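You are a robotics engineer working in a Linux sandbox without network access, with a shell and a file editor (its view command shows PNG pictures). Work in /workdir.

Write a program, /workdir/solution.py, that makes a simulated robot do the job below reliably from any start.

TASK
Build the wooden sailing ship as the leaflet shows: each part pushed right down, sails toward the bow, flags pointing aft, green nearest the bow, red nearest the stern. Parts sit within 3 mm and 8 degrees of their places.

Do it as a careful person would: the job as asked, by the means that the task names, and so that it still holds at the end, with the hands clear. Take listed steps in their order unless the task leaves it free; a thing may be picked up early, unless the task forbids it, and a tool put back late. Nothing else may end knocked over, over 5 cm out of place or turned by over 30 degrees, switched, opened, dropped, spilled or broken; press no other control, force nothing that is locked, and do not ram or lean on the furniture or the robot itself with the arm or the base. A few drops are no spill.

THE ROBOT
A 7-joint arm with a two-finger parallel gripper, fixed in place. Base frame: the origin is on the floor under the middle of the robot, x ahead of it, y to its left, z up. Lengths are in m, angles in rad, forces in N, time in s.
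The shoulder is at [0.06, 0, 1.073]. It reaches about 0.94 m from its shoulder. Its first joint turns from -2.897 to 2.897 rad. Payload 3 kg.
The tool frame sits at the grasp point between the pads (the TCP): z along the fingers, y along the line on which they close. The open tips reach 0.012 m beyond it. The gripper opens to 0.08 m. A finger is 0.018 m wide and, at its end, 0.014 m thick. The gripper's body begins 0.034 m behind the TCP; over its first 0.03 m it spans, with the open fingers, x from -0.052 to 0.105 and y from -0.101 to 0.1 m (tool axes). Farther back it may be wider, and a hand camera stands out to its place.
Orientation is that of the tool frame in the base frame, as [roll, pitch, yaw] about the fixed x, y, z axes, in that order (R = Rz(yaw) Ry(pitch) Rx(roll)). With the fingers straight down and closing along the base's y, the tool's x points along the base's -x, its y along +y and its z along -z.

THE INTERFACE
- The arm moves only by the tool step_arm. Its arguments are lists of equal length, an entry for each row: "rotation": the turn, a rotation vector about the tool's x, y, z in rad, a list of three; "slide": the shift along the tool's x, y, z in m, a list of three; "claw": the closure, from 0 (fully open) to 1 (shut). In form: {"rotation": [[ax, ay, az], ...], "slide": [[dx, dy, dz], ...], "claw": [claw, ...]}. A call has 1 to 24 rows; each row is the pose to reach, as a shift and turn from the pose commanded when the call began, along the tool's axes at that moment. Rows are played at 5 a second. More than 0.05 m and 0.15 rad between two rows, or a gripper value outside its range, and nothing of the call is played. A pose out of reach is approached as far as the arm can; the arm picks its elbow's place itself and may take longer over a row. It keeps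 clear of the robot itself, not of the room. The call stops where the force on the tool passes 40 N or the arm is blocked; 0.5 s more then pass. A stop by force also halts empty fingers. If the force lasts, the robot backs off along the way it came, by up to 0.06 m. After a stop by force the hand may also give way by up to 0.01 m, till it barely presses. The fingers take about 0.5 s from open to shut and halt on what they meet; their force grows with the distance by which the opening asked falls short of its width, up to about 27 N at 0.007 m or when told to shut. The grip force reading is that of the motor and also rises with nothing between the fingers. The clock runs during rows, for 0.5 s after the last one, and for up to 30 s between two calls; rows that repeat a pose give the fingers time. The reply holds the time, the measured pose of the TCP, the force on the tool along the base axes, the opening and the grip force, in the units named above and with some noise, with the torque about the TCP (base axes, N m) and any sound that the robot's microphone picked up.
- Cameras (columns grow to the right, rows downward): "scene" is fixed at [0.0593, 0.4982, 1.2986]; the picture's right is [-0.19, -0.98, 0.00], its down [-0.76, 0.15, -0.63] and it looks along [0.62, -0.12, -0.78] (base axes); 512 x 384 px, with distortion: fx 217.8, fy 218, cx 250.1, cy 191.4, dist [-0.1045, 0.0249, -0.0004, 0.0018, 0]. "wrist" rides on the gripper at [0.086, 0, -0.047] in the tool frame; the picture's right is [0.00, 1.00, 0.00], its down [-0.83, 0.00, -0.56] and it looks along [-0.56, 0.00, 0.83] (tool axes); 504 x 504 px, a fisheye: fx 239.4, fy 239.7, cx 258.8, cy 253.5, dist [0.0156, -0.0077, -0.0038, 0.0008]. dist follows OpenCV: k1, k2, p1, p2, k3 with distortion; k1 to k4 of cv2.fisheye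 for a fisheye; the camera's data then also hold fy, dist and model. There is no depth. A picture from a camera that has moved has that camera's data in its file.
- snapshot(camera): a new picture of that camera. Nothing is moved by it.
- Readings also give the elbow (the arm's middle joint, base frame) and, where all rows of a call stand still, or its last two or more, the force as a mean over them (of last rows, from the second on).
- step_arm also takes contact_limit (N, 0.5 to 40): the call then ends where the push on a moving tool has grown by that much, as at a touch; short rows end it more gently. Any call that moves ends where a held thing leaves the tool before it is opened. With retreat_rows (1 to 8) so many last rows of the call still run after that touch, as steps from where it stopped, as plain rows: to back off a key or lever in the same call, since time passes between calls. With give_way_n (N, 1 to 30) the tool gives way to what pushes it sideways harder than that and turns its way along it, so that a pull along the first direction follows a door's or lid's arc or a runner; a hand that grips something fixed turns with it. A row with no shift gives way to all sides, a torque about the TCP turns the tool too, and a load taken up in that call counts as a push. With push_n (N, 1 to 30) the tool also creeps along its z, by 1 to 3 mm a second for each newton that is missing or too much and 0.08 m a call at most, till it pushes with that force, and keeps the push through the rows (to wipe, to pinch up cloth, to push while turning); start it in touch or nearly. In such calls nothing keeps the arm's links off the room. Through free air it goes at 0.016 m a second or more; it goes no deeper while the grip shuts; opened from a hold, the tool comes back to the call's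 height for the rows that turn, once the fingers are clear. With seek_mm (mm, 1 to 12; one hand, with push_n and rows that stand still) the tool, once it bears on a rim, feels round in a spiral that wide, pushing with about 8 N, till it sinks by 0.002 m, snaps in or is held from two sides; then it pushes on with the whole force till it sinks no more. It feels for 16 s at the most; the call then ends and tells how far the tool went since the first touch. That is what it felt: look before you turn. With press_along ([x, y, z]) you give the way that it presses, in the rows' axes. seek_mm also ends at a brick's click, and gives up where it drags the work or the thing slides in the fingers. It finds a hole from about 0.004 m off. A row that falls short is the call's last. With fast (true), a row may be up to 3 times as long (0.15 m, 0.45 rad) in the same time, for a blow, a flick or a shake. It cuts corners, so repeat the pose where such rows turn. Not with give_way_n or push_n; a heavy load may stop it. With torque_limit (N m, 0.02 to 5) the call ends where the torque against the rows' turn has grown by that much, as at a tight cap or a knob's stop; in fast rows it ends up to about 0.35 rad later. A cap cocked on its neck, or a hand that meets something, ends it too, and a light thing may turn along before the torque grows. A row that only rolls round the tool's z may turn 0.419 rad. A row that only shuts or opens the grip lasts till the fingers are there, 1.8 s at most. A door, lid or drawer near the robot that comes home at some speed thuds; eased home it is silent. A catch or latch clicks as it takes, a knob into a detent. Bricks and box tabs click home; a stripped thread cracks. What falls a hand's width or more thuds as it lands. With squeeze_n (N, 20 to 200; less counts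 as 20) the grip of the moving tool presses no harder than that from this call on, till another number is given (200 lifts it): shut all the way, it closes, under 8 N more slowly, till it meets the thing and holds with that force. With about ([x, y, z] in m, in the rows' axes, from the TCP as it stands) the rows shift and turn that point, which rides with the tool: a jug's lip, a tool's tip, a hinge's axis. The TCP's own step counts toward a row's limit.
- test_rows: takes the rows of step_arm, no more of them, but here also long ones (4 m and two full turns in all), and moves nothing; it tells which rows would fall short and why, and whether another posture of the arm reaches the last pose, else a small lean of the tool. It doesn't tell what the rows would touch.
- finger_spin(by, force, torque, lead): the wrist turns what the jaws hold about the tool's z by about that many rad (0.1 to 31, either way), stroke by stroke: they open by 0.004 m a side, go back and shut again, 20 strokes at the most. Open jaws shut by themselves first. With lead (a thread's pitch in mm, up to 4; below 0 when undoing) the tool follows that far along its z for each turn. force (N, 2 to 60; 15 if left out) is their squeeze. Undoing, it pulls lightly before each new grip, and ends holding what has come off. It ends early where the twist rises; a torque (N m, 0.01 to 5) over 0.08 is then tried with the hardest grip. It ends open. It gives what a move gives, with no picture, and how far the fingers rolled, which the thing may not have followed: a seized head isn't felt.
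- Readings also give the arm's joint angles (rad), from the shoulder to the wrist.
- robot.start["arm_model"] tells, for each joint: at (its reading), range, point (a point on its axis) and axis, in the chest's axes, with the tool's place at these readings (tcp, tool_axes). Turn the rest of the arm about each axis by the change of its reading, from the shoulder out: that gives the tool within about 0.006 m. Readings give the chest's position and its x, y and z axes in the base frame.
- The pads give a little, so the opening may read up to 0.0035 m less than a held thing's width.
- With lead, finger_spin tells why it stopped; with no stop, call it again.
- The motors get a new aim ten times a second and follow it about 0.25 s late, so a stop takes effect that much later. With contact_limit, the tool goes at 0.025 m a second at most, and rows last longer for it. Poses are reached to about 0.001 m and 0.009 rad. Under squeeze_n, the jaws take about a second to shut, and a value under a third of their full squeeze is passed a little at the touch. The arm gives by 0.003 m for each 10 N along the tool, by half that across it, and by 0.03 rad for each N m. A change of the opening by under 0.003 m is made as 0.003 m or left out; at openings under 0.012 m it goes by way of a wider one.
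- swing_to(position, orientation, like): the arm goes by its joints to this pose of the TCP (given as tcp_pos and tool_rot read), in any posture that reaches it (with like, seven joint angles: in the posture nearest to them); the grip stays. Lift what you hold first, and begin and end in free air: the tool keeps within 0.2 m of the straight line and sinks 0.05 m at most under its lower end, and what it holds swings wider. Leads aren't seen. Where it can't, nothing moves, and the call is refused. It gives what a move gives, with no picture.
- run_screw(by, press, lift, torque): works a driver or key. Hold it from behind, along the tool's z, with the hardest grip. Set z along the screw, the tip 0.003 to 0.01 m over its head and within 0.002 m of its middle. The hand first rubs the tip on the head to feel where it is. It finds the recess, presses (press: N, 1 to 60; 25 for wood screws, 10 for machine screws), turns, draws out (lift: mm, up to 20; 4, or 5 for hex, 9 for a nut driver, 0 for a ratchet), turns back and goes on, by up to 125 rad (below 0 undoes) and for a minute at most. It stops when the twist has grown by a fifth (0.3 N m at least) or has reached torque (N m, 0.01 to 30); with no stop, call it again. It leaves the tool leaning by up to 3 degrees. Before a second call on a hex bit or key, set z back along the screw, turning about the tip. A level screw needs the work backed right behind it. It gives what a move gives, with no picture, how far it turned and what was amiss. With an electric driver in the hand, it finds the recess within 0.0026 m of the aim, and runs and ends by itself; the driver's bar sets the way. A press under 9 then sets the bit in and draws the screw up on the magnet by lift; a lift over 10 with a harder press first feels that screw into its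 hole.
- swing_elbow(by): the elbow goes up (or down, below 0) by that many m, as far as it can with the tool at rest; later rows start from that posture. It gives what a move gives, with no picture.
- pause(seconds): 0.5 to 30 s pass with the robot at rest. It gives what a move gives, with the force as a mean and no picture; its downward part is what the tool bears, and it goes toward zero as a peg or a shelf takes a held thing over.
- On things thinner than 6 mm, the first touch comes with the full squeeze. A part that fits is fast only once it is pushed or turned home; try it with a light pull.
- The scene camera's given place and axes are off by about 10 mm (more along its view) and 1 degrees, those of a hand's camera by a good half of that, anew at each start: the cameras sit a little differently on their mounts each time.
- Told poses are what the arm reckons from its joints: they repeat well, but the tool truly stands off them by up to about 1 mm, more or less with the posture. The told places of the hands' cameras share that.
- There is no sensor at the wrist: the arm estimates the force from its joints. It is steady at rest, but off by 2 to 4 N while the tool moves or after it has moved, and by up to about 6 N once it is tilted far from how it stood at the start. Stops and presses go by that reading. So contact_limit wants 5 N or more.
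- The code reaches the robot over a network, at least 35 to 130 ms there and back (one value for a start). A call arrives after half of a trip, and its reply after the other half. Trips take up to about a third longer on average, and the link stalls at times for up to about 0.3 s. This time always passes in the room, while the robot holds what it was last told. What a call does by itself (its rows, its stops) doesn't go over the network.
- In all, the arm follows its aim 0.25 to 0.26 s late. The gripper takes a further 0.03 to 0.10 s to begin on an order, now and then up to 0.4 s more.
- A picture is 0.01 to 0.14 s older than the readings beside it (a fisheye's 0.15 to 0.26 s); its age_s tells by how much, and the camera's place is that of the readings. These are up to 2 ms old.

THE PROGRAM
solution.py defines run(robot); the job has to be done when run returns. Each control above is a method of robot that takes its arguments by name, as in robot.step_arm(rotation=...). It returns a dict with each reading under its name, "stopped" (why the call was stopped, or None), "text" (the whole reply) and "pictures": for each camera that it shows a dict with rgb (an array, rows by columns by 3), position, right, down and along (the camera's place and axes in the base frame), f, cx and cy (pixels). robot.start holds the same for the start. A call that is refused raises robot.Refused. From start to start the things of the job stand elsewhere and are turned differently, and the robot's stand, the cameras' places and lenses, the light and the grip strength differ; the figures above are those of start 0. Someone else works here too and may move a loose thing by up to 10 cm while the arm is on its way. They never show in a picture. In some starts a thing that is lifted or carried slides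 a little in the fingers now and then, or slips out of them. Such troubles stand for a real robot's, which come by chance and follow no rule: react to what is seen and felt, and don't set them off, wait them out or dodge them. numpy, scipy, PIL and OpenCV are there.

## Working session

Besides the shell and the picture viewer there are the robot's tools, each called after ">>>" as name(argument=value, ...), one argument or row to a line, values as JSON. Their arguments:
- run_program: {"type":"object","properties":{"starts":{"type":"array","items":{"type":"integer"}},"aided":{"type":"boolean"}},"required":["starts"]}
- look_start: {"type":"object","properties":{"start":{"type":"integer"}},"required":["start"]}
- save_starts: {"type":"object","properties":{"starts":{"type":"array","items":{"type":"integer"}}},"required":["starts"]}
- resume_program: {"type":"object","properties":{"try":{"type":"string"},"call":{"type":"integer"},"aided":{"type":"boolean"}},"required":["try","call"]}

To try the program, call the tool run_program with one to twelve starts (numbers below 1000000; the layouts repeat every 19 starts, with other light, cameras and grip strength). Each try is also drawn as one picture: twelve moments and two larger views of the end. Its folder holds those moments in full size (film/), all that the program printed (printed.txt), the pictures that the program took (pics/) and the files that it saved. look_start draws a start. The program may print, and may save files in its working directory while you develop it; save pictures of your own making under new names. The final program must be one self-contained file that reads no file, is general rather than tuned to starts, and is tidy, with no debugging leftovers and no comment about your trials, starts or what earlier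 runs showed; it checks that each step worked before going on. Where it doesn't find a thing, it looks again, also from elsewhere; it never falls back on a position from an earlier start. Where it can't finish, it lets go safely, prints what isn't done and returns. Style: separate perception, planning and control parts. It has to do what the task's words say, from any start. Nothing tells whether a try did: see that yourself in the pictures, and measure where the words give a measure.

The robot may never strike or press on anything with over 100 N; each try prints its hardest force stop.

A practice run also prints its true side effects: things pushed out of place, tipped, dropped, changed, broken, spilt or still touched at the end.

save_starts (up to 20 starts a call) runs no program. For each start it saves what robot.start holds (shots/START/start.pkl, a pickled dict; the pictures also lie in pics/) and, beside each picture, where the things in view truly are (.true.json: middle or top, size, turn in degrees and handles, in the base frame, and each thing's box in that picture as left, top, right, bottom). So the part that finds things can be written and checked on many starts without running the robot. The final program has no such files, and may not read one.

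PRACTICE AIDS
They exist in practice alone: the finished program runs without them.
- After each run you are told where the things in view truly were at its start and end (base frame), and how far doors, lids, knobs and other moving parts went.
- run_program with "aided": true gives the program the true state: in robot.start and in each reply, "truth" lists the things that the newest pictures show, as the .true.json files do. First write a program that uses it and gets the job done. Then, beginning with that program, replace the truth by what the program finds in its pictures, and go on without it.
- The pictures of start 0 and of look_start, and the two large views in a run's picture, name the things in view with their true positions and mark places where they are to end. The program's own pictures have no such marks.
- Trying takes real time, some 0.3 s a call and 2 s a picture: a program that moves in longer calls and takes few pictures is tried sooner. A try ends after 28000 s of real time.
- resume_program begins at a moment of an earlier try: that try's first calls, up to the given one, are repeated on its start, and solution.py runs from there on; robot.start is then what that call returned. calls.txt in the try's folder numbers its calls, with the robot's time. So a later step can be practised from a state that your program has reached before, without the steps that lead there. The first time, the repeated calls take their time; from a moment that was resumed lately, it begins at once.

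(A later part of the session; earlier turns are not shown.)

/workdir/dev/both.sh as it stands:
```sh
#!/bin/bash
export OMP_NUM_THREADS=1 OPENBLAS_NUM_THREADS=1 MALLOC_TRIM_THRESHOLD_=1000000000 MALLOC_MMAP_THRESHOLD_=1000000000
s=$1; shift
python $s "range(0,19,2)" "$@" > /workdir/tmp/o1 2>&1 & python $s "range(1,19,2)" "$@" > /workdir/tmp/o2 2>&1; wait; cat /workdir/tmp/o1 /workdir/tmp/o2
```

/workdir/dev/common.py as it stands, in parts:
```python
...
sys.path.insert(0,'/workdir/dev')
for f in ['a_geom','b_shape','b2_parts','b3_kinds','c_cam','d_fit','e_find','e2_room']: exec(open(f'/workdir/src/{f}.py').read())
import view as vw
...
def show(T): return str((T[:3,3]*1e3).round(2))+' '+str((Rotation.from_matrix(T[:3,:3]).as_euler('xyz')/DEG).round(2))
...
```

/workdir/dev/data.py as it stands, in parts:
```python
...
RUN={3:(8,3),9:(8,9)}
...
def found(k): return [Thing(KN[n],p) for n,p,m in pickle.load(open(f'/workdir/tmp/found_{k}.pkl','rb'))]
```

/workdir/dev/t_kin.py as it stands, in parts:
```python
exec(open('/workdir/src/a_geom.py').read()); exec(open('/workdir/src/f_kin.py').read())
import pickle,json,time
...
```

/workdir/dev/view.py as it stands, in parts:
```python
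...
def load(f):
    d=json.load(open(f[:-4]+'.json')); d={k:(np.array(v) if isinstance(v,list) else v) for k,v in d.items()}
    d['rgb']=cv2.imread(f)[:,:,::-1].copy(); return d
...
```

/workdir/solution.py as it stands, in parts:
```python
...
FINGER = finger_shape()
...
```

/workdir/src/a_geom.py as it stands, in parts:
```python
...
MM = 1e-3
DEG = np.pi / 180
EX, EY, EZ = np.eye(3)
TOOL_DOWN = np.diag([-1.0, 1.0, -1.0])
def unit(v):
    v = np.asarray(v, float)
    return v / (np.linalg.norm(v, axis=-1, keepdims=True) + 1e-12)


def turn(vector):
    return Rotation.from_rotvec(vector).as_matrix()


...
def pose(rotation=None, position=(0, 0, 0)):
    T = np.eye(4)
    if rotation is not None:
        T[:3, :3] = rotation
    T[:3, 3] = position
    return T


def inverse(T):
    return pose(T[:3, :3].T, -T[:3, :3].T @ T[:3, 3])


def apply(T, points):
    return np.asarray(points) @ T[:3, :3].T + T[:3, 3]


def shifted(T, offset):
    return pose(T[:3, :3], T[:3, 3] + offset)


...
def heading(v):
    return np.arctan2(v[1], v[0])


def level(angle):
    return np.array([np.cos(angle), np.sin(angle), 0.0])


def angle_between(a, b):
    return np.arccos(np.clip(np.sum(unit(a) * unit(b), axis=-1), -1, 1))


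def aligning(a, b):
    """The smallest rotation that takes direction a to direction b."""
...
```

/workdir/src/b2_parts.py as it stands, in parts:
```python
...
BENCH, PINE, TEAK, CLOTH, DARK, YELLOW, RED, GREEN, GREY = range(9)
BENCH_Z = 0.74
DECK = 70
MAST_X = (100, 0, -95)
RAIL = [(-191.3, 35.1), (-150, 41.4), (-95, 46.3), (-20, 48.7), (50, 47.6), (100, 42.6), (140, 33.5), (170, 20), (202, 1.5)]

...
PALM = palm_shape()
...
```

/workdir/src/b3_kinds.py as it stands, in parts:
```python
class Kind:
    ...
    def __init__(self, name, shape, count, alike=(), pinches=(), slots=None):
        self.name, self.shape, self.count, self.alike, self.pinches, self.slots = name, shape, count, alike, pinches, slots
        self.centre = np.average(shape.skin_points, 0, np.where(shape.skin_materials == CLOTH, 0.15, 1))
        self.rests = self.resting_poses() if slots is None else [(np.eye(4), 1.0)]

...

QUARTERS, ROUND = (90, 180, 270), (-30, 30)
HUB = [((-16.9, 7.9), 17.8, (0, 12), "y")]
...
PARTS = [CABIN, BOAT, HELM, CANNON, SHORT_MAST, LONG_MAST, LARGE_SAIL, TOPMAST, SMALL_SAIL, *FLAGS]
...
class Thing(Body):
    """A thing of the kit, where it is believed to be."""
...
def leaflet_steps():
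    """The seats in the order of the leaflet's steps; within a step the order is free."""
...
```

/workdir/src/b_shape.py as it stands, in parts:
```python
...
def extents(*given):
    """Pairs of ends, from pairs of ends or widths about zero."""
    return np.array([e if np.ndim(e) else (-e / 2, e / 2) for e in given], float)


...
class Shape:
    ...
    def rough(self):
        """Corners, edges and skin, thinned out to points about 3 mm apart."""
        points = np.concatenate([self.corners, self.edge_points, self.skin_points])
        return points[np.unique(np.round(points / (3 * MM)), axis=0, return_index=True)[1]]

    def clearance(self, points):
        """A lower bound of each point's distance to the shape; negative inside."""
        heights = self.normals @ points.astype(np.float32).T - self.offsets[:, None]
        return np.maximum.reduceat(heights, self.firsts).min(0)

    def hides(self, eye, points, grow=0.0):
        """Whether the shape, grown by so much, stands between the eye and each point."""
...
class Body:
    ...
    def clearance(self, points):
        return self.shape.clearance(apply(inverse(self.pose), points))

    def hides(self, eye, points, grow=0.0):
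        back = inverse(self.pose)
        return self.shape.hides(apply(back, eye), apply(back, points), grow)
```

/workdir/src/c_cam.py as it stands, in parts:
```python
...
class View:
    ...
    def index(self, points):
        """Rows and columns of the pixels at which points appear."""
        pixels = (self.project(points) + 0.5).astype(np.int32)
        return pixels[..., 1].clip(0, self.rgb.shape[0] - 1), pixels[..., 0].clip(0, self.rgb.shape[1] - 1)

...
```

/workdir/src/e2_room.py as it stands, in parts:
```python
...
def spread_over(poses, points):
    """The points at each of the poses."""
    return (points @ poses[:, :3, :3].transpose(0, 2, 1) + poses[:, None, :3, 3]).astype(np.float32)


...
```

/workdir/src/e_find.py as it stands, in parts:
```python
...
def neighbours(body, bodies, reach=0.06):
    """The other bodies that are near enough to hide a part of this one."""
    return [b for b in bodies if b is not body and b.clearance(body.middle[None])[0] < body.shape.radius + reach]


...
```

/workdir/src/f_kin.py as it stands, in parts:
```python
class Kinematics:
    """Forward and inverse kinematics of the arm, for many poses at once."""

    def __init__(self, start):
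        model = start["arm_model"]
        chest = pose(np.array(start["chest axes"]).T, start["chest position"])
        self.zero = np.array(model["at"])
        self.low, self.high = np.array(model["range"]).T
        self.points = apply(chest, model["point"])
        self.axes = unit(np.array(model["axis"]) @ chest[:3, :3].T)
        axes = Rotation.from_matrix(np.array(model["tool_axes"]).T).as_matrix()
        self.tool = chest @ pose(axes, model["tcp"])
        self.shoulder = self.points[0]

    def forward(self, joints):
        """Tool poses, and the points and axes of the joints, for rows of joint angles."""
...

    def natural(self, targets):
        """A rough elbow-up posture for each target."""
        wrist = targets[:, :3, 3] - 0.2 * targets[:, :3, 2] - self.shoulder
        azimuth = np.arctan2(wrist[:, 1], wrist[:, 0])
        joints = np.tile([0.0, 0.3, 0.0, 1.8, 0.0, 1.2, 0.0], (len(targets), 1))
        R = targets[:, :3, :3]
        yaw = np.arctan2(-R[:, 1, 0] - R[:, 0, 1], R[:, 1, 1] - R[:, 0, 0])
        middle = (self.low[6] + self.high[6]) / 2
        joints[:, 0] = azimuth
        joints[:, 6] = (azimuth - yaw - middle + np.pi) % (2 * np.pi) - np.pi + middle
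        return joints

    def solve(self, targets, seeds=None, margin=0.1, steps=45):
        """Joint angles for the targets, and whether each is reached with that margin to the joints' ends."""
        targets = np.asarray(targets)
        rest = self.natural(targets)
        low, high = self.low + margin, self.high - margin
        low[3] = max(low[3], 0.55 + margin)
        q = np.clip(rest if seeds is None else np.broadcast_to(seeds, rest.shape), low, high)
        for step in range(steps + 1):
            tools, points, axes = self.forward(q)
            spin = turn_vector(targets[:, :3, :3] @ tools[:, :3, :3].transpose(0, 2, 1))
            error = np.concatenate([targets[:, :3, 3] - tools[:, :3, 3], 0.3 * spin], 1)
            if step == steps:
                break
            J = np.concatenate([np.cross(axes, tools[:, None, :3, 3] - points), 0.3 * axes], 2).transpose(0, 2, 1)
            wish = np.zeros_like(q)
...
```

```bash
cd /workdir && python - <<'E'
p='src/b3_kinds.py'; s=open(p).read()
a=s.index('        self.centre = np.average'); b=s.index('QUARTERS, ROUND')
s=s[:a]+'''        self.centre = np.average(shape.skin_points, 0, np.where(shape.skin_materials == CLOTH, 0.09, 1))
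        firm = np.concatenate([np.minimum(s.corners, (CLOTH_X, 1, 1)) if s.material == CLOTH else s.corners
                               for s in shape.solids if not s.mark])
        self.firm = firm[ConvexHull(firm).vertices]
        self.rests = self.resting_poses() if slots is None else [(np.eye(4), 1.0)]

    def resting_poses(self):
        """The poses in which it stays on a level top at z = 0, each with the tilt that would topple it."""
        rests = []
        for *outward, offset in ConvexHull(self.firm).equations:
            if all(T[2, :3] @ outward > -0.998 for T, _ in rests):
                T = pose(aligning(outward, -EZ), -offset * EZ)
                corners, (x, y, height) = apply(T, self.firm), apply(T, self.centre)
                support = ConvexHull(corners[corners[:, 2] < 0.7 * MM, :2], qhull_options="QJ")
                margin = -(support.equations @ (x, y, 1)).max()
                if margin > 0:
                    rests.append((shifted(T, (-x, -y, 0)), np.arctan2(margin, height)))
        return rests


'''+s[b:]
open(p,'w').write(s)
p='src/b2_parts.py'; s=open(p).read()
s=s.replace("DECK = 70\n","DECK = 70\nCLOTH_X = 14.5 * MM  # where a sail's cloth bears when it lies on it\n")
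open(p,'w').write(s)
E
cat > src/g_grasp.py <<'E'


# =============================================================================
# Planning: grasps
# =============================================================================

MOST_TILT = 56 * DEG
FINGER_TIP = 10.5 * MM
PAD_GAP = 4.5 * MM
MOVE_COST = 3.0  # what it costs to put a part down and take it anew; a cost of 1 is a slight risk


class Grasps:
    """Ways to hold a part: the tool's poses in the part's frame, the widths between the pads, and their costs."""

    def __init__(self, poses, widths, costs):
        self.poses, self.widths, self.costs = np.array(poses), np.array(widths), np.array(costs)

    def __len__(self):
        return len(self.costs)

    def only(self, picks):
        return Grasps(self.poses[picks], self.widths[picks], self.costs[picks])


def pad_places(shape, block, R):
    """Good places for the TCP, with their costs, when the tool is turned by R and pinches this block of the shape."""
    middle, size = block.mean(1), np.ptp(block, axis=1)
    width, first, second = np.abs(size @ R[:, 1]), *np.flatnonzero(np.abs(R[:, 1]) < 0.5)
    face = np.zeros((15, 15, 3))
    face[..., first], face[..., second] = np.meshgrid(*[np.linspace(-7, 7, 15) / 15 * size[k] for k in (first, second)])
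    face, points = face.reshape(-1, 3) @ R, (shape.rough - middle) @ R
    proud = np.r_[points[np.abs(points[:, 1]) > width / 2 + 0.5 * MM], [(1, 1, 1)]]
    sides, depths = (g.reshape(-1, 1) * MM for g in np.meshgrid(np.arange(-10, 11, 2), np.arange(-28, 4, 1.5)))
    touch = (np.abs(face[:, 0] - sides) < 8.9 * MM) & (np.abs(face[:, 2] - depths - 1.8 * MM) < 7.8 * MM)
    area = touch.mean(1) * size[first] * size[second] / MM ** 2 + 1e-6
    contact = touch @ face / np.maximum(touch.sum(1, keepdims=True), 1)
    finger_room = np.maximum(np.abs(proud[:, 0] - sides) - 9.5 * MM, proud[:, 2] - depths - FINGER_TIP).min(1)
    palm_room = points[:, 2].min() - depths[:, 0] + 34 * MM
    lever = np.linalg.norm((middle + contact @ R.T)[:, :2], axis=1)
    off_pad = np.hypot(contact[:, 0] - sides[:, 0], contact[:, 2] - depths[:, 0] - 1.8 * MM)
    costs = ((60 / area) ** 2 + 0.3 * (np.minimum(lever, 15 * MM) / (10 * MM)) ** 2 + 0.5 * (off_pad / (10 * MM)) ** 2
             + np.clip(1 - finger_room / (4 * MM), 0, 9) ** 2 + np.clip(1 - palm_room / (10 * MM), 0, 9) ** 2)
    costs[(area < 35) | (finger_room < 1.2 * MM) | (palm_room < 3 * MM)] = np.inf
    table = costs.reshape(-1, 11)
    best = {*(table.argmin(1) + 11 * np.arange(len(table))), *(table.argmin(0) * 11 + np.arange(11))}
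    return [(middle + R @ (sides[k, 0], 0, depths[k, 0]), width, costs[k]) for k in sorted(best) if costs[k] < 3]


@functools.cache
def grasps_of(kind):
    rows = []
    for *block, axes in kind.pinches:
        for axis, angle in itertools.product(("xyz".index(a) for a in axes), np.arange(0, 360, 7.5)):
            R = turn(np.eye(3)[axis] * angle * DEG) @ np.roll(np.eye(3), axis - 1, 0)
            for place, width, cost in pad_places(kind.shape, extents(*block) * MM, R):
                rows += [(pose(R * flip, place), width, cost) for flip in ((1, 1, 1), (-1, -1, 1))]
    return Grasps(*zip(*rows))


def tilt_cost(tools):
    """The cost of leaning the tool; infinite where it leans too far."""
    tilts = np.arccos(np.clip(-tools[..., 2, 2], -1, 1))
    return np.where(tilts < MOST_TILT, (tilts / (42 * DEG)) ** 2, np.inf)


def hand_bottom(tools, widths):
    """The lowest height to which the hand reaches, less the room that it should keep."""
    up, height = tools[..., 2, :3], tools[..., 2, 3]
    tips = FINGER_TIP * -up[..., 2] + 9 * MM * np.abs(up[..., 0]) + (widths / 2 + PAD_GAP + 14 * MM) * np.abs(up[..., 1])
    return height + np.minimum(-tips - 1.2 * MM, (up @ PALM.outmost.T).min(-1) - 5 * MM)


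def posture_cost(tools, widths):
    return np.where(hand_bottom(tools, widths) > BENCH_Z, tilt_cost(tools), np.inf)


@functools.cache
def toppling(kind):
    """A table of directions in the part's frame, and for each the rest that it comes to when let go with that side up."""
    steps = np.arange(3000) + 0.5
    heights, angles = 1 - steps / 1500, steps * np.pi * (3 - np.sqrt(5))
    ups = np.c_[np.sqrt(1 - heights ** 2)[:, None] * np.c_[np.cos(angles), np.sin(angles)], heights]
    arms, rolled = kind.firm - kind.centre, ups
    for _ in range(150):
        foot = arms[(rolled @ arms.T).argmin(1)]
        rolled = unit(rolled + 1.5 * DEG * unit(foot - rolled * np.sum(foot * rolled, 1, keepdims=True)))
    rests = (rolled @ np.array([T[2, :3] for T, _ in kind.rests]).T).argmax(1)
    return cKDTree(ups), rests


LEANS = np.arange(-55, 56, 5) * DEG


def lay_options(kind, grasps):
    """For each grasp and each lean of the tool: the part's height over the bench when it is let go, its rest and the cost."""
    leaning = turn(np.outer(LEANS, EY)) @ TOOL_DOWN
    ups = np.einsum("lk,gjk->glj", leaning[:, 2], grasps.poses[:, :3, :3])
    tools = np.zeros(ups.shape[:2] + (4, 4))
    tools[..., :3, :3], tools[..., 2, 3] = leaning, np.einsum("glj,gj->gl", ups, grasps.poses[:, :3, 3])
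    heights = np.maximum(-(ups @ kind.firm.T).min(2), -hand_bottom(tools, grasps.widths[:, None]))
    table, outcomes = toppling(kind)
    around = outcomes[table.query(ups, 9)[1]]
    rests, rest_poses = around[..., 0], np.array([T for T, _ in kind.rests])
    fall = heights + ups @ kind.centre - (rest_poses[:, 2, :3] @ kind.centre + rest_poses[:, 2, 3])[rests]
    rest_ups = rest_poses[:, 2, :3]
    doubt = angle_between(rest_ups[around], rest_ups[rests][:, :, None]).max(2)
    costs = tilt_cost(tools) + fall / (10 * MM) + angle_between(ups, rest_ups[rests]) + 6 * doubt
    return heights, rests, np.where(fall < 0.025, costs, np.inf)


@functools.cache
def regrasp_tables(kind):
    """The costs of taking the part from each rest with each grasp, and where each grasp can lay it at what cost."""
    grasps = grasps_of(kind)
    taking = [grasps.costs + posture_cost(shifted(T, BENCH_Z * EZ) @ grasps.poses, grasps.widths) for T, _ in kind.rests]
    return np.array(taking), *lay_options(kind, grasps)[1:]


def regrasp_values(kind, finishing):
    """From the cost of finishing with each grasp: the cost from each rest on, and from each grasp on by way of a rest."""
    taking, rests, laying = regrasp_tables(kind)
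    by_rest = np.inf
    for _ in range(4):
        from_rest = (taking + np.minimum(finishing, by_rest)).min(1)
        by_rest = (laying + from_rest[rests]).min(1) + MOVE_COST
    return from_rest, by_rest
E
python - <<'E'
p='/workdir/dev/common.py'; s=open(p).read()
s=s.replace("'e_find','e2_room']: exec(open(f'/workdir/src/{f}.py').read())","'e_find','e2_room','f_kin','g_grasp','h_plan']:\n    if glob.glob(f'/workdir/src/{f}.py'): exec(compile(open(f'/workdir/src/{f}.py').read(),f'/workdir/src/{f}.py','exec'))")
open(p,'w').write(s)
E
cat > tmp/m.py <<'E'
import sys; sys.path.insert(0,'/workdir/dev')
from common import *
for k in PARTS[:10]:
    t=time.time(); g=grasps_of(k); t1=time.time()-t
    up=pose(None,EZ*1)@g.poses; fin=tilt_cost(up)+np.where(abs(up[:,2,1])<0.1,0,np.inf)
    c=g.costs+posture_cost(pose(None,EZ*0.74)@g.poses,g.widths); i=c.argmin()
    V,B=regrasp_values(k,fin)
    print(k.name,len(g),'t %.1f %.1f'%(t1,time.time()-t),'best %.2f'%c[i],show(g.poses[i]),g.widths[i])
    print('    ',[(tuple((T[2,:3]).round(2).tolist()),int(m/DEG),round(float(v),1)) for (T,m),v in zip(k.rests,V)][:10])
E
OMP_NUM_THREADS=1 python tmp/m.py
```

```text
cabin 6910 t 0.5 6.2 best 0.08 [-0.  0. 27.] [180.   0. 180.] 0.0575
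     [((0.0, 1.0, 0.07), 26, 2.2), ((1.0, 0.0, 0.07), 26, 2.2), ((-1.0, 0.0, 0.07), 26, 2.2), ((-0.0, -1.0, 0.07), 27, 2.2), ((0.0, 0.0, 1.0), 58, 0.1), ((0.2, 0.0, -0.98), 25, 7.4)]
lifeboat 2032 t 0.2 0.6 best 0.14 [-0.  0. 15.] [180.   0. 180.] 0.022600000000000002
     [((-0.0, 0.96, 0.29), 39, inf), ((0.0, 0.0, 1.0), 33, 0.1), ((-0.0, -0.96, 0.29), 39, inf), ((-0.0, -0.0, -1.0), 57, inf)]
helm 3860 t 0.4 2.3 best 0.14 [ 0.    0.   12.45] [180.   0.  90.] 0.0157
     [((-0.0, 0.99, 0.17), 23, 2.1), ((-0.0, -0.99, 0.17), 23, 2.1), ((0.53, 0.85, 0.0), 8, inf), ((0.96, 0.0, -0.27), 20, 4.9), ((0.53, -0.85, 0.0), 8, inf), ((-0.53, 0.85, 0.0), 8, inf), ((-0.96, 0.0, -0.27), 20, 4.9), ((-0.53, -0.85, 0.0), 8, inf), ((0.0, 0.0, 1.0), 28, 0.1), ((-0.0, -0.0, -1.0), 2, 7.7)]
cannon 3614 t 0.4 1.1 best 0.21 [ 0.   0.  12.8] [180.   0.  90.] 0.0162
     [((-0.0, 0.83, 0.55), 12, 1.0), ((0.85, 0.0, -0.53), 17, 6.6), ((-0.42, 0.84, 0.36), 1, 2.4), ((0.03, -1.0, -0.04), 15, 2.6), ((-0.85, 0.0, -0.53), 17, 6.6), ((0.81, -0.02, -0.59), 21, 6.7), ((0.42, 0.84, 0.36), 1, 2.4), ((-0.81, -0.02, -0.59), 21, 6.7), ((0.0, 0.0, 1.0), 40, 0.2), ((1.0, 0.0, 0.0), 14, 2.8)]
short mast 2130 t 0.4 0.9 best 0.22 [  0.    0.  100.5] [180.   0.  90.] 0.008
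     [((-0.97, 0.26, 0.0), 14, inf), ((0.26, 0.97, 0.0), 14, inf), ((0.26, -0.97, 0.0), 14, inf), ((-0.26, -0.97, 0.0), 14, inf), ((-0.26, 0.97, 0.0), 14, inf), ((-0.71, 0.71, 0.0), 14, inf), ((0.97, 0.26, 0.0), 14, inf), ((0.71, 0.71, 0.0), 14, inf), ((0.97, -0.26, 0.0), 15, inf), ((0.71, -0.71, 0.0), 14, inf)]
long mast 2092 t 0.5 0.9 best 0.22 [  0.    0.  120.5] [180.   0.  90.] 0.008
     [((-0.26, 0.97, 0.0), 14, inf), ((0.26, 0.97, 0.0), 14, inf), ((0.26, -0.97, 0.0), 14, inf), ((-0.26, -0.97, 0.0), 14, inf), ((-0.97, 0.26, 0.0), 14, inf), ((-0.71, 0.71, 0.0), 14, inf), ((0.97, 0.26, 0.0), 15, inf), ((0.71, 0.71, 0.0), 14, inf), ((0.97, -0.26, 0.0), 14, inf), ((0.71, -0.71, 0.0), 14, inf)]
large sail 1284 t 0.3 0.6 best 0.29 [-4.5  0.  13. ] [180.   0. 180.] 0.0178
     [((0.89, 0.42, 0.16), 0, inf), ((0.91, -0.41, 0.0), 3, inf), ((0.89, -0.42, 0.16), 0, inf), ((0.91, 0.41, 0.0), 3, inf), ((-0.0, -0.04, -1.0), 14, 8.0), ((-0.08, -0.99, 0.08), 1, inf), ((0.0, 0.04, -1.0), 14, 8.0), ((-0.26, 0.02, -0.97), 0, 7.2), ((-0.08, 0.99, 0.08), 1, inf), ((0.77, 0.0, 0.64), 32, 0.9)]
topmast 2084 t 0.4 0.8 best 0.24 [ 0.   0.  77.5] [180.   0.  90.] 0.008
     [((0.83, 0.55, -0.12), 8, inf), ((-0.83, -0.55, -0.12), 9, inf), ((-0.19, -0.97, -0.13), 11, inf), ((-0.55, -0.83, -0.12), 8, inf), ((0.19, -0.97, -0.13), 11, inf), ((0.55, -0.83, -0.12), 8, inf), ((-0.06, -0.99, -0.14), 0, inf), ((0.06, -0.99, -0.14), 0, inf), ((0.55, 0.83, -0.12), 9, inf), ((0.19, 0.97, -0.13), 11, inf)]
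small sail 1382 t 0.2 0.6 best 0.29 [-4.5  0.  13. ] [180.   0. 180.] 0.0178
     [((0.81, 0.55, 0.2), 2, inf), ((0.84, -0.54, 0.0), 10, inf), ((0.81, -0.55, 0.2), 2, inf), ((0.84, 0.54, 0.0), 9, inf), ((0.67, 0.0, 0.74), 35, 0.7), ((-1.0, 0.0, 0.0), 13, 2.6), ((1.0, 0.0, 0.0), 11, 3.0), ((-0.0, -0.0, -1.0), 24, 8.5), ((-0.47, 0.0, -0.88), 3, 6.8), ((-0.97, 0.0, -0.26), 0, 3.4)]
green flag 3844 t 0.3 2.8 best 0.10 [-0.    0.   11.85] [180.   0. 180.] 0.0147
     [((-0.0, -0.96, -0.27), 3, 5.8), ((-0.0, 0.96, -0.27), 3, 5.8), ((0.31, 0.0, -0.95), 3, 7.4), ((-0.96, 0.0, -0.27), 6, 5.9), ((0.0, 0.0, 1.0), 19, 0.1), ((-0.0, -1.0, 0.0), 11, 2.6), ((-1.0, 0.0, 0.0), 9, 2.6), ((0.81, 0.0, 0.59), 23, 1.0), ((0.0, 1.0, 0.0), 11, 2.6)]
```

```bash
cd /workdir && python - <<'E'
p='src/g_grasp.py'; s=open(p).read()
s=s.replace("np.meshgrid(np.arange(-10, 11, 2), np.arange(-28, 4, 1.5))","np.meshgrid(np.arange(-10, 11, 2), np.arange(-28, 4, 1.25))")
a=s.index("    table = costs.reshape(-1, 11)"); b=s.index("@functools.cache\ndef grasps_of")
s=s[:a]+'''    table = costs.reshape(-1, 11)
    row, column = np.unravel_index(table.argmin(), table.shape)
    shallower = [r * 11 + table[r].argmin() for r in range(row + 1)]
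    aside = [table[:, c].argmin() * 11 + c for c in (column - 4, column - 2, column + 2, column + 4) if 0 <= c < 11]
    return [(middle + R @ (sides[k, 0], 0, depths[k, 0]), width, costs[k])
            for k in shallower + aside if costs[k] < min(3, costs.min() + 1.2)]


'''+s[b:]
s=s.replace("np.arange(0, 360, 7.5)","np.arange(0, 360, 9)")
s=s.replace('''    taking = [grasps.costs + posture_cost(shifted(T, BENCH_Z * EZ) @ grasps.poses, grasps.widths) for T, _ in kind.rests]
''','''    taking = [grasps.costs + posture_cost(squared(kind, shifted(T, BENCH_Z * EZ)) @ grasps.poses, grasps.widths)
              for T, _ in kind.rests]
''')
s=s.replace('''def tilt_cost(tools):''','''def squared(kind, at):
    """The pose in which the pads will hold the part: a round one that lies rolls until its peg is square between them."""
    if kind.alike != ROUND or abs(at[2, 2]) > 0.7:
        return at
    return at @ pose(turn(EZ * ((heading(at[2, :3]) + np.pi / 4) % (np.pi / 2) - np.pi / 4)))


def tilt_cost(tools):''')
s=s.replace('''    around = outcomes[table.query(ups, 9)[1]]
    rests, rest_poses = around[..., 0], np.array([T for T, _ in kind.rests])
    fall = heights + ups @ kind.centre - (rest_poses[:, 2, :3] @ kind.centre + rest_poses[:, 2, 3])[rests]
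    rest_ups = rest_poses[:, 2, :3]
    doubt = angle_between(rest_ups[around], rest_ups[rests][:, :, None]).max(2)
    costs = tilt_cost(tools) + fall / (10 * MM) + angle_between(ups, rest_ups[rests]) + 6 * doubt
''','''    nearest = table.query(ups)[1]
    rests, rest_rows = outcomes[nearest], np.array([T[2] for T, _ in kind.rests])
    fall = heights + ups @ kind.centre - (rest_rows @ (*kind.centre, 1))[rests]
    costs = tilt_cost(tools) + fall / (10 * MM) + angle_between(ups, rest_rows[rests, :3]) + 6 * doubts[nearest]
''').replace("    table, outcomes = toppling(kind)\n","    table, outcomes, doubts = toppling(kind)\n")
s=s.replace('''    rests = (rolled @ np.array([T[2, :3] for T, _ in kind.rests]).T).argmax(1)
    return cKDTree(ups), rests
''','''    table = cKDTree(ups)
    doubts = angle_between(rolled[table.query(ups, 12)[1]], rolled[:, None]).max(1)
    return table, (rolled @ np.array([T[2, :3] for T, _ in kind.rests]).T).argmax(1), doubts
''').replace('''"""A table of directions in the part's frame, and for each the rest that it comes to when let go with that side up."""''','''"""A table of the part's sides; for each, the rest that it comes to when let go with that side up, and how doubtful that is."""''')
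open(p,'w').write(s)
E
cat > src/h_plan.py <<'E'


# =============================================================================
# Planning: keeping clear of things
# =============================================================================

class Scene:
    """What is known of the things on the bench."""

    def __init__(self, bench, hull):
        self.bench, self.hull = bench, hull
        self.fixtures, self.loose, self.seated = [], [], {}
        self.clutter = np.zeros((0, 3))

    @property
    def ship(self):
        return [self.hull, *self.seated.values()]

    @property
    def things(self):
        return self.ship + self.fixtures + self.loose

    def move_ship(self, hull_pose):
        change = hull_pose @ inverse(self.hull.pose)
        for thing in self.ship:
            thing.pose = change @ thing.pose

    def obstacles(self, without=(), more=()):
        return Obstacles([thing for thing in self.things + list(more) if thing not in without], self.clutter)


class Obstacles:
    """Points on everything that the robot has to keep clear of."""

    CELL, CORNER = 5 * MM, np.array([-1.0, -1.0])

    def __init__(self, bodies, clutter):
        self.points = np.concatenate([apply(body.pose, body.shape.rough) for body in bodies] + [clutter]).astype(np.float32)

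    def near(self, point, radius):
        return self.points[np.sum(np.square(self.points[:, :2] - point[:2]), 1) < radius ** 2]

    def cells(self, points):
        return tuple(np.moveaxis(((points[..., :2] - self.CORNER) / self.CELL).astype(int).clip(0, 499), -1, 0))

    @functools.cached_property
    def tree(self):
        return cKDTree(self.points)

    @functools.cached_property
    def heights(self):
        heights = np.full((500, 500), BENCH_Z, np.float32)
        np.maximum.at(heights, self.cells(self.points), self.points[:, 2])
        return heights

    @functools.cached_property
    def skyline(self):
        """The height above which it is safe to travel."""
        return cv2.dilate(self.heights, cv2.getStructuringElement(cv2.MORPH_ELLIPSE, (11, 11))) + 0.022

    def needed_lift(self, tools, links, load=None):
        """How far each of the tool's poses has to be raised to be above the skyline; load is given in the tool's frame."""
        points = HAND_OUTLINE if load is None else np.r_[HAND_OUTLINE, apply(load.pose, load.shape.rough[::5])]
        ring = np.array([LINK_RADIUS * share * level(angle) - LINK_RADIUS * np.sqrt(1 - share ** 2) * EZ
                         for share in (0.45, 0.95) for angle in np.arange(0, 360, 30) * DEG])
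        points = np.concatenate([spread_over(tools, points), (links[:, :, None] + ring).reshape(len(links), -1, 3)], 1)
        return np.maximum((self.skyline[self.cells(points)] - points[..., 2]).max(1), 0)


LINK_RADIUS = 0.065
HAND_OUTLINE = np.concatenate([PALM.rough[PALM.rough[:, 2] > -0.11][::2], PALM.corners,
                               np.mgrid[-10:11:20, -54:55:18, 10:11].reshape(3, -1).T * MM])
RISE = np.array([0, 8, 18, 30, 48, 72, 100, 135, 175, 220]) * MM
BACK_OFF = 30 * MM


def room_share(shape, points, least, plenty):
    """1 where the points stay plenty away from the shape, falling to 0 where they come as near as least."""
    for axis in (2, 0, 1):
        points = points[np.abs(points[:, axis] - shape.middle[axis]) < shape.size[axis] / 2 + plenty]
    return min(1, (shape.clearance(points).min() - least) / (plenty - least)) if len(points) else 1


def hand_room(points, width, shifts, own=False):
    """The share of room that the hand keeps from points in the tool's frame, when it is shifted in these ways."""
    least = 1
    for shift in shifts:
        moved = points - shift.astype(np.float32)
        jaws = moved[np.abs(moved[:, 0]) < 17 * MM]
        outside = np.abs(jaws[:, 1]) - width / 2
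        jaws[:, 1] = outside - (PAD_GAP if own else outside.clip(0, PAD_GAP))
        least = min(least, room_share(FINGER, jaws, *((1.2 * MM, 2.5 * MM) if own else (1.8 * MM, 4.5 * MM))),
                    room_share(PALM, moved, *((3 * MM, 6 * MM) if own else (4 * MM, 14 * MM))))
        if least <= 0:
            break
    return least


class Stance:
    """How the hand stands at a part. It comes and goes along way, and straight up from there."""

    def __init__(self, grasp, tool, joints, way, cost):
        self.grasp, self.tool, self.joints, self.way, self.cost = grasp, tool, joints, way, cost


class Site:
    """The stances at a part: one for each of the grasps, with the part at one pose or at a pose for each."""

    def __init__(self, kin, kind, at, grasps, obstacles):
        self.kin, self.kind, self.grasps, self.obstacles = kin, kind, grasps, obstacles
        self.tools = at @ grasps.poses
        self.bounds = posture_cost(self.tools, grasps.widths)
        self.postures, self.stances = {}, {}
        middle = self.tools[:, :3, 3].mean(0)
        self.points = obstacles.near(middle, 0.24 + np.linalg.norm(self.tools[:, :2, 3] - middle[:2], axis=1).max())

    def solve_ahead(self, picks):
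        """Finds the arm's postures for many of the grasps at once."""
        picks = [k for k in picks if k not in self.postures]
        if picks:
            tools = self.tools[picks]
            raised = tools + 0.06 * np.outer([0, 0, 1, 0], [0, 0, 0, 1])
            joints, reached = self.kin.solve(np.r_[tools, raised])
            costs = np.where(reached, self.kin.strain(joints), np.inf).reshape(2, -1).max(0)
            self.postures.update(zip(picks, zip(joints, self.kin.links(joints), costs)))

    def stance(self, k):
        """The stance for a grasp, or None."""
        if k not in self.stances:
            self.stances[k] = self.rate(k) if np.isfinite(self.bounds[k]) else None
        return self.stances[k]

    def cost(self, k):
        return self.stance(k).cost if self.stance(k) else np.inf

    def rate(self, k):
        self.solve_ahead([k])
        joints, links, strain = self.postures[k]
        if not np.isfinite(strain):
            return None
        tool, width = self.tools[k], self.grasps.widths[k]
        up = tool[2, :3]
        points = self.points[self.points[:, 2] > hand_bottom(tool, width) - 0.02]
        points = apply(inverse(tool).astype(np.float32), points)
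        room = min(hand_room(points, width, np.outer(RISE, up)),
                   (self.obstacles.tree.query(links, distance_upper_bound=0.2)[0].min() - LINK_RADIUS - 0.008) / 0.03)
        own, way = apply(inverse(self.grasps.poses[k]), self.kind.shape.rough), np.zeros(3)
        if room > 0 and hand_room(own, width, np.outer(RISE[1:6], up), True) < 0.5:
            way = -BACK_OFF * tool[:3, 2]
            shifts = np.r_[np.outer((0.3, 0.65), -BACK_OFF * EZ), np.outer(RISE, up) - BACK_OFF * EZ]
            room = min(room, hand_room(points, width, shifts), hand_room(own, width, shifts[2:8], True))
        if room <= 0:
            return None
        return Stance(self.grasps.only([k]), tool, joints, way, self.bounds[k] + strain + 2.5 * (1 - min(room, 1)) ** 2)


def cheapest(bounds, cost, sites, limit=np.inf):
    """The index with the least cost, and that cost; bounds are lower bounds that spare most of the work."""
    best, order = None, np.argsort(bounds)
    for rank, k in enumerate(order):
        if not bounds[k] < limit - 0.03:
            break
        if rank in (0, 20) or rank % 200 == 100:
            coming = order[rank:rank + (20 if rank == 0 else 80 if rank == 20 else 200)]
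            for site in sites:
                site.solve_ahead(coming[np.isfinite(site.bounds[coming])])
        value = cost(k, limit)
        if value < limit:
            best, limit = k, value
    return best, limit


# =============================================================================
# Planning: moves
# =============================================================================

class Planner:
    def __init__(self, kin, scene):
        self.kin, self.scene = kin, scene

    def seat_poses(self, seat):
        """The poses that the part may have in the seat; it stands as the part below it does."""
        if seat.base not in self.scene.seated:
            return [self.scene.hull.pose @ T for T in seat.poses]
        base = self.scene.seated[seat.base].pose
        base = max((base @ pose(turn(EZ * angle * DEG)) for angle in (0, *QUARTERS)), key=lambda T: T[:3, 0] @ self.scene.hull.pose[:3, 0])
        return [base @ shifted(T, -seat.base.place) for T in seat.poses]

    def as_seated(self, seats):
        return [Thing(seat.kind, self.seat_poses(seat)[0]) for seat in seats if seat not in self.scene.seated]

    def seat_sites(self, seat, grasps, without=()):
        obstacles = self.scene.obstacles(without)
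        return [Site(self.kin, seat.kind, at, grasps, obstacles) for at in self.seat_poses(seat)]

    def pick_site(self, thing, without=(), more=()):
        obstacles = self.scene.obstacles([thing, *without], more)
        return Site(self.kin, thing.kind, squared(thing.kind, thing.pose), grasps_of(thing.kind), obstacles)

    def covering(self, thing):
        """The loose parts that lie over this one."""
        def lies_over(other):
            points = apply(other.pose, other.shape.rough)
            points = points[thing.clearance(points) > 1.5 * MM]
            return thing.hides(thing.middle - 5 * EZ, points).sum() > 2

        return [other for other in neighbours(thing, self.scene.loose, 0.0) if lies_over(other)]

    def best_pick(self, site, onward=0.0, limit=np.inf):
        """The best stance to take a part in, given each grasp's cost from there on; and the whole cost."""
        costs = site.grasps.costs + onward
        k, cost = cheapest(costs + site.bounds, lambda k, _: costs[k] + site.cost(k), [site], limit)
        return (None, np.inf) if k is None else (site.stance(k), cost)

    def finishing_costs(self, sites, roughly=False):
        """For each grasp, the cost of putting the part into its seat."""
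        if roughly:
            return np.min([site.bounds for site in sites], 0)
        for site in sites:
            site.solve_ahead(np.flatnonzero(np.isfinite(site.bounds)))
        return np.array([min(site.cost(k) for site in sites) for k in range(len(sites[0].grasps))])

    def direct_pick(self, site, seat_sites, limit=np.inf):
        """The best stance to take a part in so that it can go straight into its seat; and the whole cost."""
        def cost(k, limit):
            taking = site.grasps.costs[k] + site.cost(k)
            return taking + (min(s.cost(k) for s in seat_sites) if taking + finishing[k] < limit else np.inf)

        finishing = self.finishing_costs(seat_sites, roughly=True)
        k, total = cheapest(site.grasps.costs + site.bounds + finishing, cost, [site, *seat_sites], limit)
        return (None, np.inf) if k is None else (site.stance(k), total)
E
python - <<'E'
p='/workdir/src/f_kin.py'; s=open(p).read()
s=s.replace('''    def natural(self, targets):''','''    def links(self, joints):
        """Middles of balls that cover the wrist and the forearm."""
        points = self.forward(joints)[1]
        elbow, wrist, last = points[:, 3], points[:, 4], points[:, 6]
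        return np.stack([last, (last + wrist) / 2, *(wrist + share * (elbow - wrist) for share in (0, 0.15, 0.3, 0.5))], 1)

    def strain(self, joints):
        """A cost for postures near the ends of the joints' ranges or with the arm stretched."""
        spare = np.minimum(joints - np.maximum(self.low, (np.arange(7) == 3) * 10 - 9.45), self.high - joints)
        return np.sum(np.clip(1 - spare / 0.35, 0, 1) ** 2, 1) * 2

    def natural(self, targets):''')
s=s.replace("        self.low, self.high = np.array(model[\"range\"]).T\n","        self.low, self.high = np.array(model[\"range\"]).T\n        self.low[3] = max(self.low[3], 0.55)  # the elbow is straight a little below this\n")
s=s.replace("        low[3] = max(low[3], 0.55 + margin)\n","")
s=s.replace("np.minimum(joints - np.maximum(self.low, (np.arange(7) == 3) * 10 - 9.45), self.high - joints)","np.minimum(joints - self.low, self.high - joints)")
s=s.replace("class Kinematics:",'''

# =============================================================================
# Planning: the arm's postures
# =============================================================================

class Kinematics:''').rstrip()+"\n"
open(p,'w').write(s)
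E
cat > dev/t_plan.py <<'E'
import sys; sys.path.insert(0,'/workdir/dev')
from data import *
def scene_of(k):
    m,h,b,l=pickle.load(open('/workdir/dev/room.pkl','rb'))[k]
    sc=Scene(b,Thing(HULL,h)); F=found(k); sc.fixtures=[Thing(LEAFLET,l)]+[f for f in F if f.kind in RACKS]; sc.loose=[f for f in F if f.kind in PARTS]
    sc.clutter=pickle.load(open(f'/workdir/tmp/clutter_{k}.pkl','rb'))
    r,s=RUN[k]; st=pickle.load(open(f'/workdir/runs/{r:03d}_start{s}/views.pkl','rb'))['start']
    return sc,Planner(Kinematics(st),sc)
def desc(f): return '%s a%d r%d'%(f.kind.name,np.degrees(np.arctan2(-f.pose[2,0],f.pose[2,2])),np.degrees(np.arcsin(f.pose[2,1])))
if __name__=='__main__':
  for k in eval(sys.argv[1]):
    sc,P=scene_of(k); t=time.time(); out=[]
    for step in leaflet_steps():
        for seat in step:
            sites=P.seat_sites(seat,grasps_of(seat.kind)); best=(None,np.inf,None)
            T=[f for f in sc.loose if f.kind is seat.kind]
            for f in T:
                st,c=P.direct_pick(P.pick_site(f),sites,best[1])
                if c<=best[1]: best=(st,c,f)
            st,c,f=best
            if f is not None:
                if c>2.5:
                    pc=P.best_pick(P.pick_site(f))[1]; pc2=P.best_pick(P.pick_site(f,sc.loose))[1]
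                    s0=P.best_pick(P.pick_site(f,sc.loose+list(sc.seated.values())))[1]
                    fin=min(P.best_pick(s)[1] for s in sites)
                    out.append('%s c%.1f pick %.1f/%.1f/%.1f seat %.1f'%(desc(f),c,pc,pc2,s0,fin))
                if P.covering(f): out.append(desc(f)+' covered')
                sc.loose.remove(f)
            sc.seated[seat]=Thing(seat.kind,P.seat_poses(seat)[0])
    print(k,'t%.0f'%(time.time()-t),out,flush=True)
E
time bash dev/both.sh dev/t_plan.py
```

```text
0 t35 ['lifeboat a0 r6 cinf pick inf/0.3/0.3 seat 0.1', 'lifeboat a0 r6 covered', 'cannon a0 r-1 cinf pick inf/2.6/2.6 seat 0.3', 'red flag a0 r0 cinf pick 0.4/0.4/0.3 seat 0.6']
2 t24 ['lifeboat a1 r3 cinf pick inf/inf/inf seat 0.1', 'helm a0 r1 c3.7 pick 3.7/3.7/3.7 seat 0.3', 'small sail a178 r0 cinf pick 0.7/0.7/0.7 seat 0.9', 'small sail a-179 r0 cinf pick 0.9/0.9/0.9 seat 0.9', 'yellow flag a0 r-1 c2.9 pick 2.4/2.4/2.4 seat 0.6']
4 t33 ['helm a-2 r0 cinf pick inf/0.2/0.2 seat 0.3', 'cannon a1 r0 cinf pick inf/0.7/0.7 seat 0.3', 'topmast a0 r0 c4.5 pick 4.0/4.0/0.2 seat 0.2', 'small sail a-42 r0 c4.3 pick 0.6/0.6/0.6 seat 0.9', 'green flag a0 r0 c3.9 pick 3.3/3.1/1.9 seat 0.6']
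6 t30 ['lifeboat a0 r-1 cinf pick inf/0.3/0.3 seat 0.1', 'lifeboat a0 r-1 covered', 'cannon a-2 r0 cinf pick inf/inf/inf seat 0.3', 'cannon a-5 r-1 cinf pick inf/inf/inf seat 0.3', 'large sail a-51 r0 cinf pick inf/inf/inf seat 1.0', 'green flag a0 r0 c3.9 pick 3.4/2.2/1.5 seat 0.6']
8 t20 ['helm a-1 r1 c4.7 pick 4.1/2.5/2.5 seat 0.3', 'cannon a0 r0 cinf pick inf/inf/inf seat 0.3', 'small sail a-43 r0 cinf pick inf/inf/inf seat 0.9', 'yellow flag a0 r-1 c2.8 pick 2.1/2.1/1.4 seat 0.6', 'red flag a0 r0 c5.2 pick 1.4/1.4/1.3 seat 0.7']
10 t29 ['cannon a0 r3 cinf pick inf/inf/inf seat 0.3', 'cannon a0 r0 cinf pick inf/inf/inf seat 0.3', 'large sail a-37 r0 c4.8 pick 1.6/1.6/1.6 seat 1.0', 'large sail a-57 r5 cinf pick 1.5/1.5/1.5 seat 1.0', 'small sail a-43 r0 cinf pick 1.5/1.5/1.5 seat 0.9', 'red flag a0 r0 cinf pick 0.4/0.4/0.2 seat 0.7']
12 t22 ['lifeboat a-1 r2 cinf pick inf/0.5/0.5 seat 0.1', 'lifeboat a-1 r2 covered', 'cannon a-2 r-1 cinf pick inf/inf/inf seat 0.3', 'cannon a0 r-1 cinf pick inf/0.2/0.2 seat 0.3', 'large sail a179 r0 cinf pick inf/inf/inf seat 1.0', 'topmast a0 r0 covered', 'small sail a-43 r0 c3.4 pick 0.8/0.8/0.8 seat 0.9', 'small sail a-42 r0 cinf pick 2.1/2.1/2.1 seat 0.9', 'red flag a0 r0 c3.6 pick 0.4/0.4/0.1 seat 0.7']
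14 t29 ['lifeboat a0 r0 c2.9 pick 2.5/2.0/2.0 seat 0.1', 'helm a-1 r1 cinf pick inf/inf/inf seat 0.3', 'cannon a1 r-1 cinf pick inf/inf/2.7 seat 0.3', 'large sail a-51 r0 cinf pick inf/inf/inf seat 1.0', 'small sail a-27 r0 c5.7 pick 2.6/2.6/2.6 seat 0.9', 'red flag a0 r0 c4.2 pick 1.9/1.9/1.6 seat 0.6']
16 t19 ['cabin a0 r0 c2.5 pick 2.3/0.9/0.9 seat 0.1', 'large sail a-51 r0 c3.3 pick 0.4/0.4/0.4 seat 1.0', 'small sail a-90 r0 cinf pick inf/inf/inf seat 0.9', 'red flag a0 r0 cinf pick inf/inf/inf seat 0.6']
18 t31 ['cannon a-1 r0 cinf pick inf/inf/inf seat 0.3', 'large sail a-37 r0 cinf pick inf/inf/inf seat 1.0', 'topmast a0 r0 cinf pick inf/inf/inf seat 0.2', 'small sail a-42 r0 cinf pick 4.1/4.1/4.1 seat 0.9', 'yellow flag a0 r-1 c2.6 pick 1.5/1.5/1.4 seat 0.6', 'red flag a0 r0 cinf pick 2.8/2.8/1.4 seat 0.7']
1 t46 ['lifeboat a0 r0 c2.6 pick 2.2/1.0/1.0 seat 0.1', 'helm a0 r-2 cinf pick inf/inf/inf seat 0.3', 'large sail a-165 r8 cinf pick 3.2/3.2/3.2 seat 1.0', 'small sail a-43 r0 cinf pick 0.6/0.6/0.6 seat 0.9']
3 t50 ['lifeboat a0 r4 cinf pick inf/inf/inf seat 0.1', 'cannon a-2 r0 cinf pick inf/inf/inf seat 0.3', 'large sail a-43 r5 c2.7 pick 1.8/1.8/1.8 seat 1.0', 'large sail a-50 r0 cinf pick 3.3/3.3/3.3 seat 1.0', 'topmast a0 r0 c2.7 pick 2.3/2.3/0.3 seat 0.2', 'topmast a0 r0 c4.3 pick 2.7/2.7/0.2 seat 0.2', 'small sail a-42 r0 c3.2 pick 0.6/0.6/0.6 seat 0.9', 'small sail a-43 r0 cinf pick 2.6/2.6/2.6 seat 0.9']
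5 t26 ['lifeboat a0 r-3 cinf pick inf/inf/inf seat 0.1', 'helm a-1 r0 cinf pick inf/inf/inf seat 0.3', 'small sail a-43 r0 c3.6 pick 0.3/0.3/0.3 seat 0.9', 'small sail a-90 r32 cinf pick inf/inf/inf seat 0.9', 'green flag a0 r0 cinf pick inf/3.9/2.1 seat 0.6', 'yellow flag a0 r0 c4.2 pick 3.6/3.6/1.6 seat 0.6']
7 t24 ['cannon a1 r0 cinf pick inf/inf/inf seat 0.3', 'large sail a-51 r0 cinf pick 2.2/2.2/2.2 seat 1.0', 'small sail a-90 r-32 cinf pick inf/inf/inf seat 0.9', 'small sail a-27 r0 cinf pick inf/inf/inf seat 0.9', 'yellow flag a0 r-1 c3.2 pick 2.0/2.0/1.5 seat 0.6', 'red flag a0 r0 cinf pick inf/inf/inf seat 0.6']
9 t29 ['helm a0 r-1 c5.2 pick 3.2/1.5/1.5 seat 0.3', 'cannon a0 r-1 c2.8 pick 2.3/2.3/2.3 seat 0.3', 'large sail a-90 r0 cinf pick inf/inf/inf seat 1.0', 'large sail a-51 r0 cinf pick 1.6/1.6/1.6 seat 1.0', 'small sail a-26 r0 c3.7 pick 1.4/1.4/1.4 seat 0.9']
11 t18 ['lifeboat a0 r5 cinf pick inf/inf/inf seat 0.1', 'cannon a1 r0 cinf pick inf/inf/inf seat 0.3', 'large sail a-38 r0 cinf pick 1.8/1.8/1.8 seat 1.0', 'small sail a-43 r0 c3.0 pick 0.6/0.6/0.6 seat 0.9', 'small sail a-43 r0 cinf pick inf/inf/inf seat 0.9', 'red flag a0 r-1 cinf pick 1.6/1.6/1.4 seat 0.6']
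13 t29 ['cannon a-1 r0 c2.5 pick 2.3/0.4/0.4 seat 0.3', 'topmast a0 r0 cinf pick inf/inf/0.2 seat 0.2', 'small sail a-43 r0 cinf pick 4.1/4.1/4.1 seat 0.9', 'small sail a-40 r-1 cinf pick inf/inf/inf seat 0.9']
15 t23 ['helm a0 r0 cinf pick inf/0.2/0.2 seat 0.3', 'cannon a1 r-3 cinf pick inf/inf/inf seat 0.3', 'large sail a-179 r0 cinf pick 1.0/1.0/1.0 seat 1.0', 'small sail a-42 r0 cinf pick inf/inf/inf seat 0.9', 'small sail a-179 r0 cinf pick 1.0/1.0/1.0 seat 0.9', 'green flag a0 r0 cinf pick 1.2/1.2/0.5 seat 0.6', 'red flag a0 r0 cinf pick inf/inf/inf seat 0.7']
17 t28 ['lifeboat a0 r6 c2.6 pick 1.8/0.2/0.2 seat 0.1', 'lifeboat a0 r6 covered', 'cannon a0 r0 cinf pick inf/1.6/1.6 seat 0.3', 'cannon a-3 r-1 cinf pick inf/inf/inf seat 0.3', 'large sail a-51 r0 cinf pick inf/inf/inf seat 1.0', 'topmast a0 r0 cinf pick inf/inf/0.2 seat 0.2', 'small sail a-43 r0 c2.8 pick 0.5/0.5/0.5 seat 0.9', 'small sail a-178 r0 cinf pick 0.7/0.7/0.7 seat 0.9', 'green flag a0 r0 c3.0 pick 2.6/1.8/1.6 seat 0.6']
real	4m39.622s
user	8m58.362s
sys	0m6.538s
```

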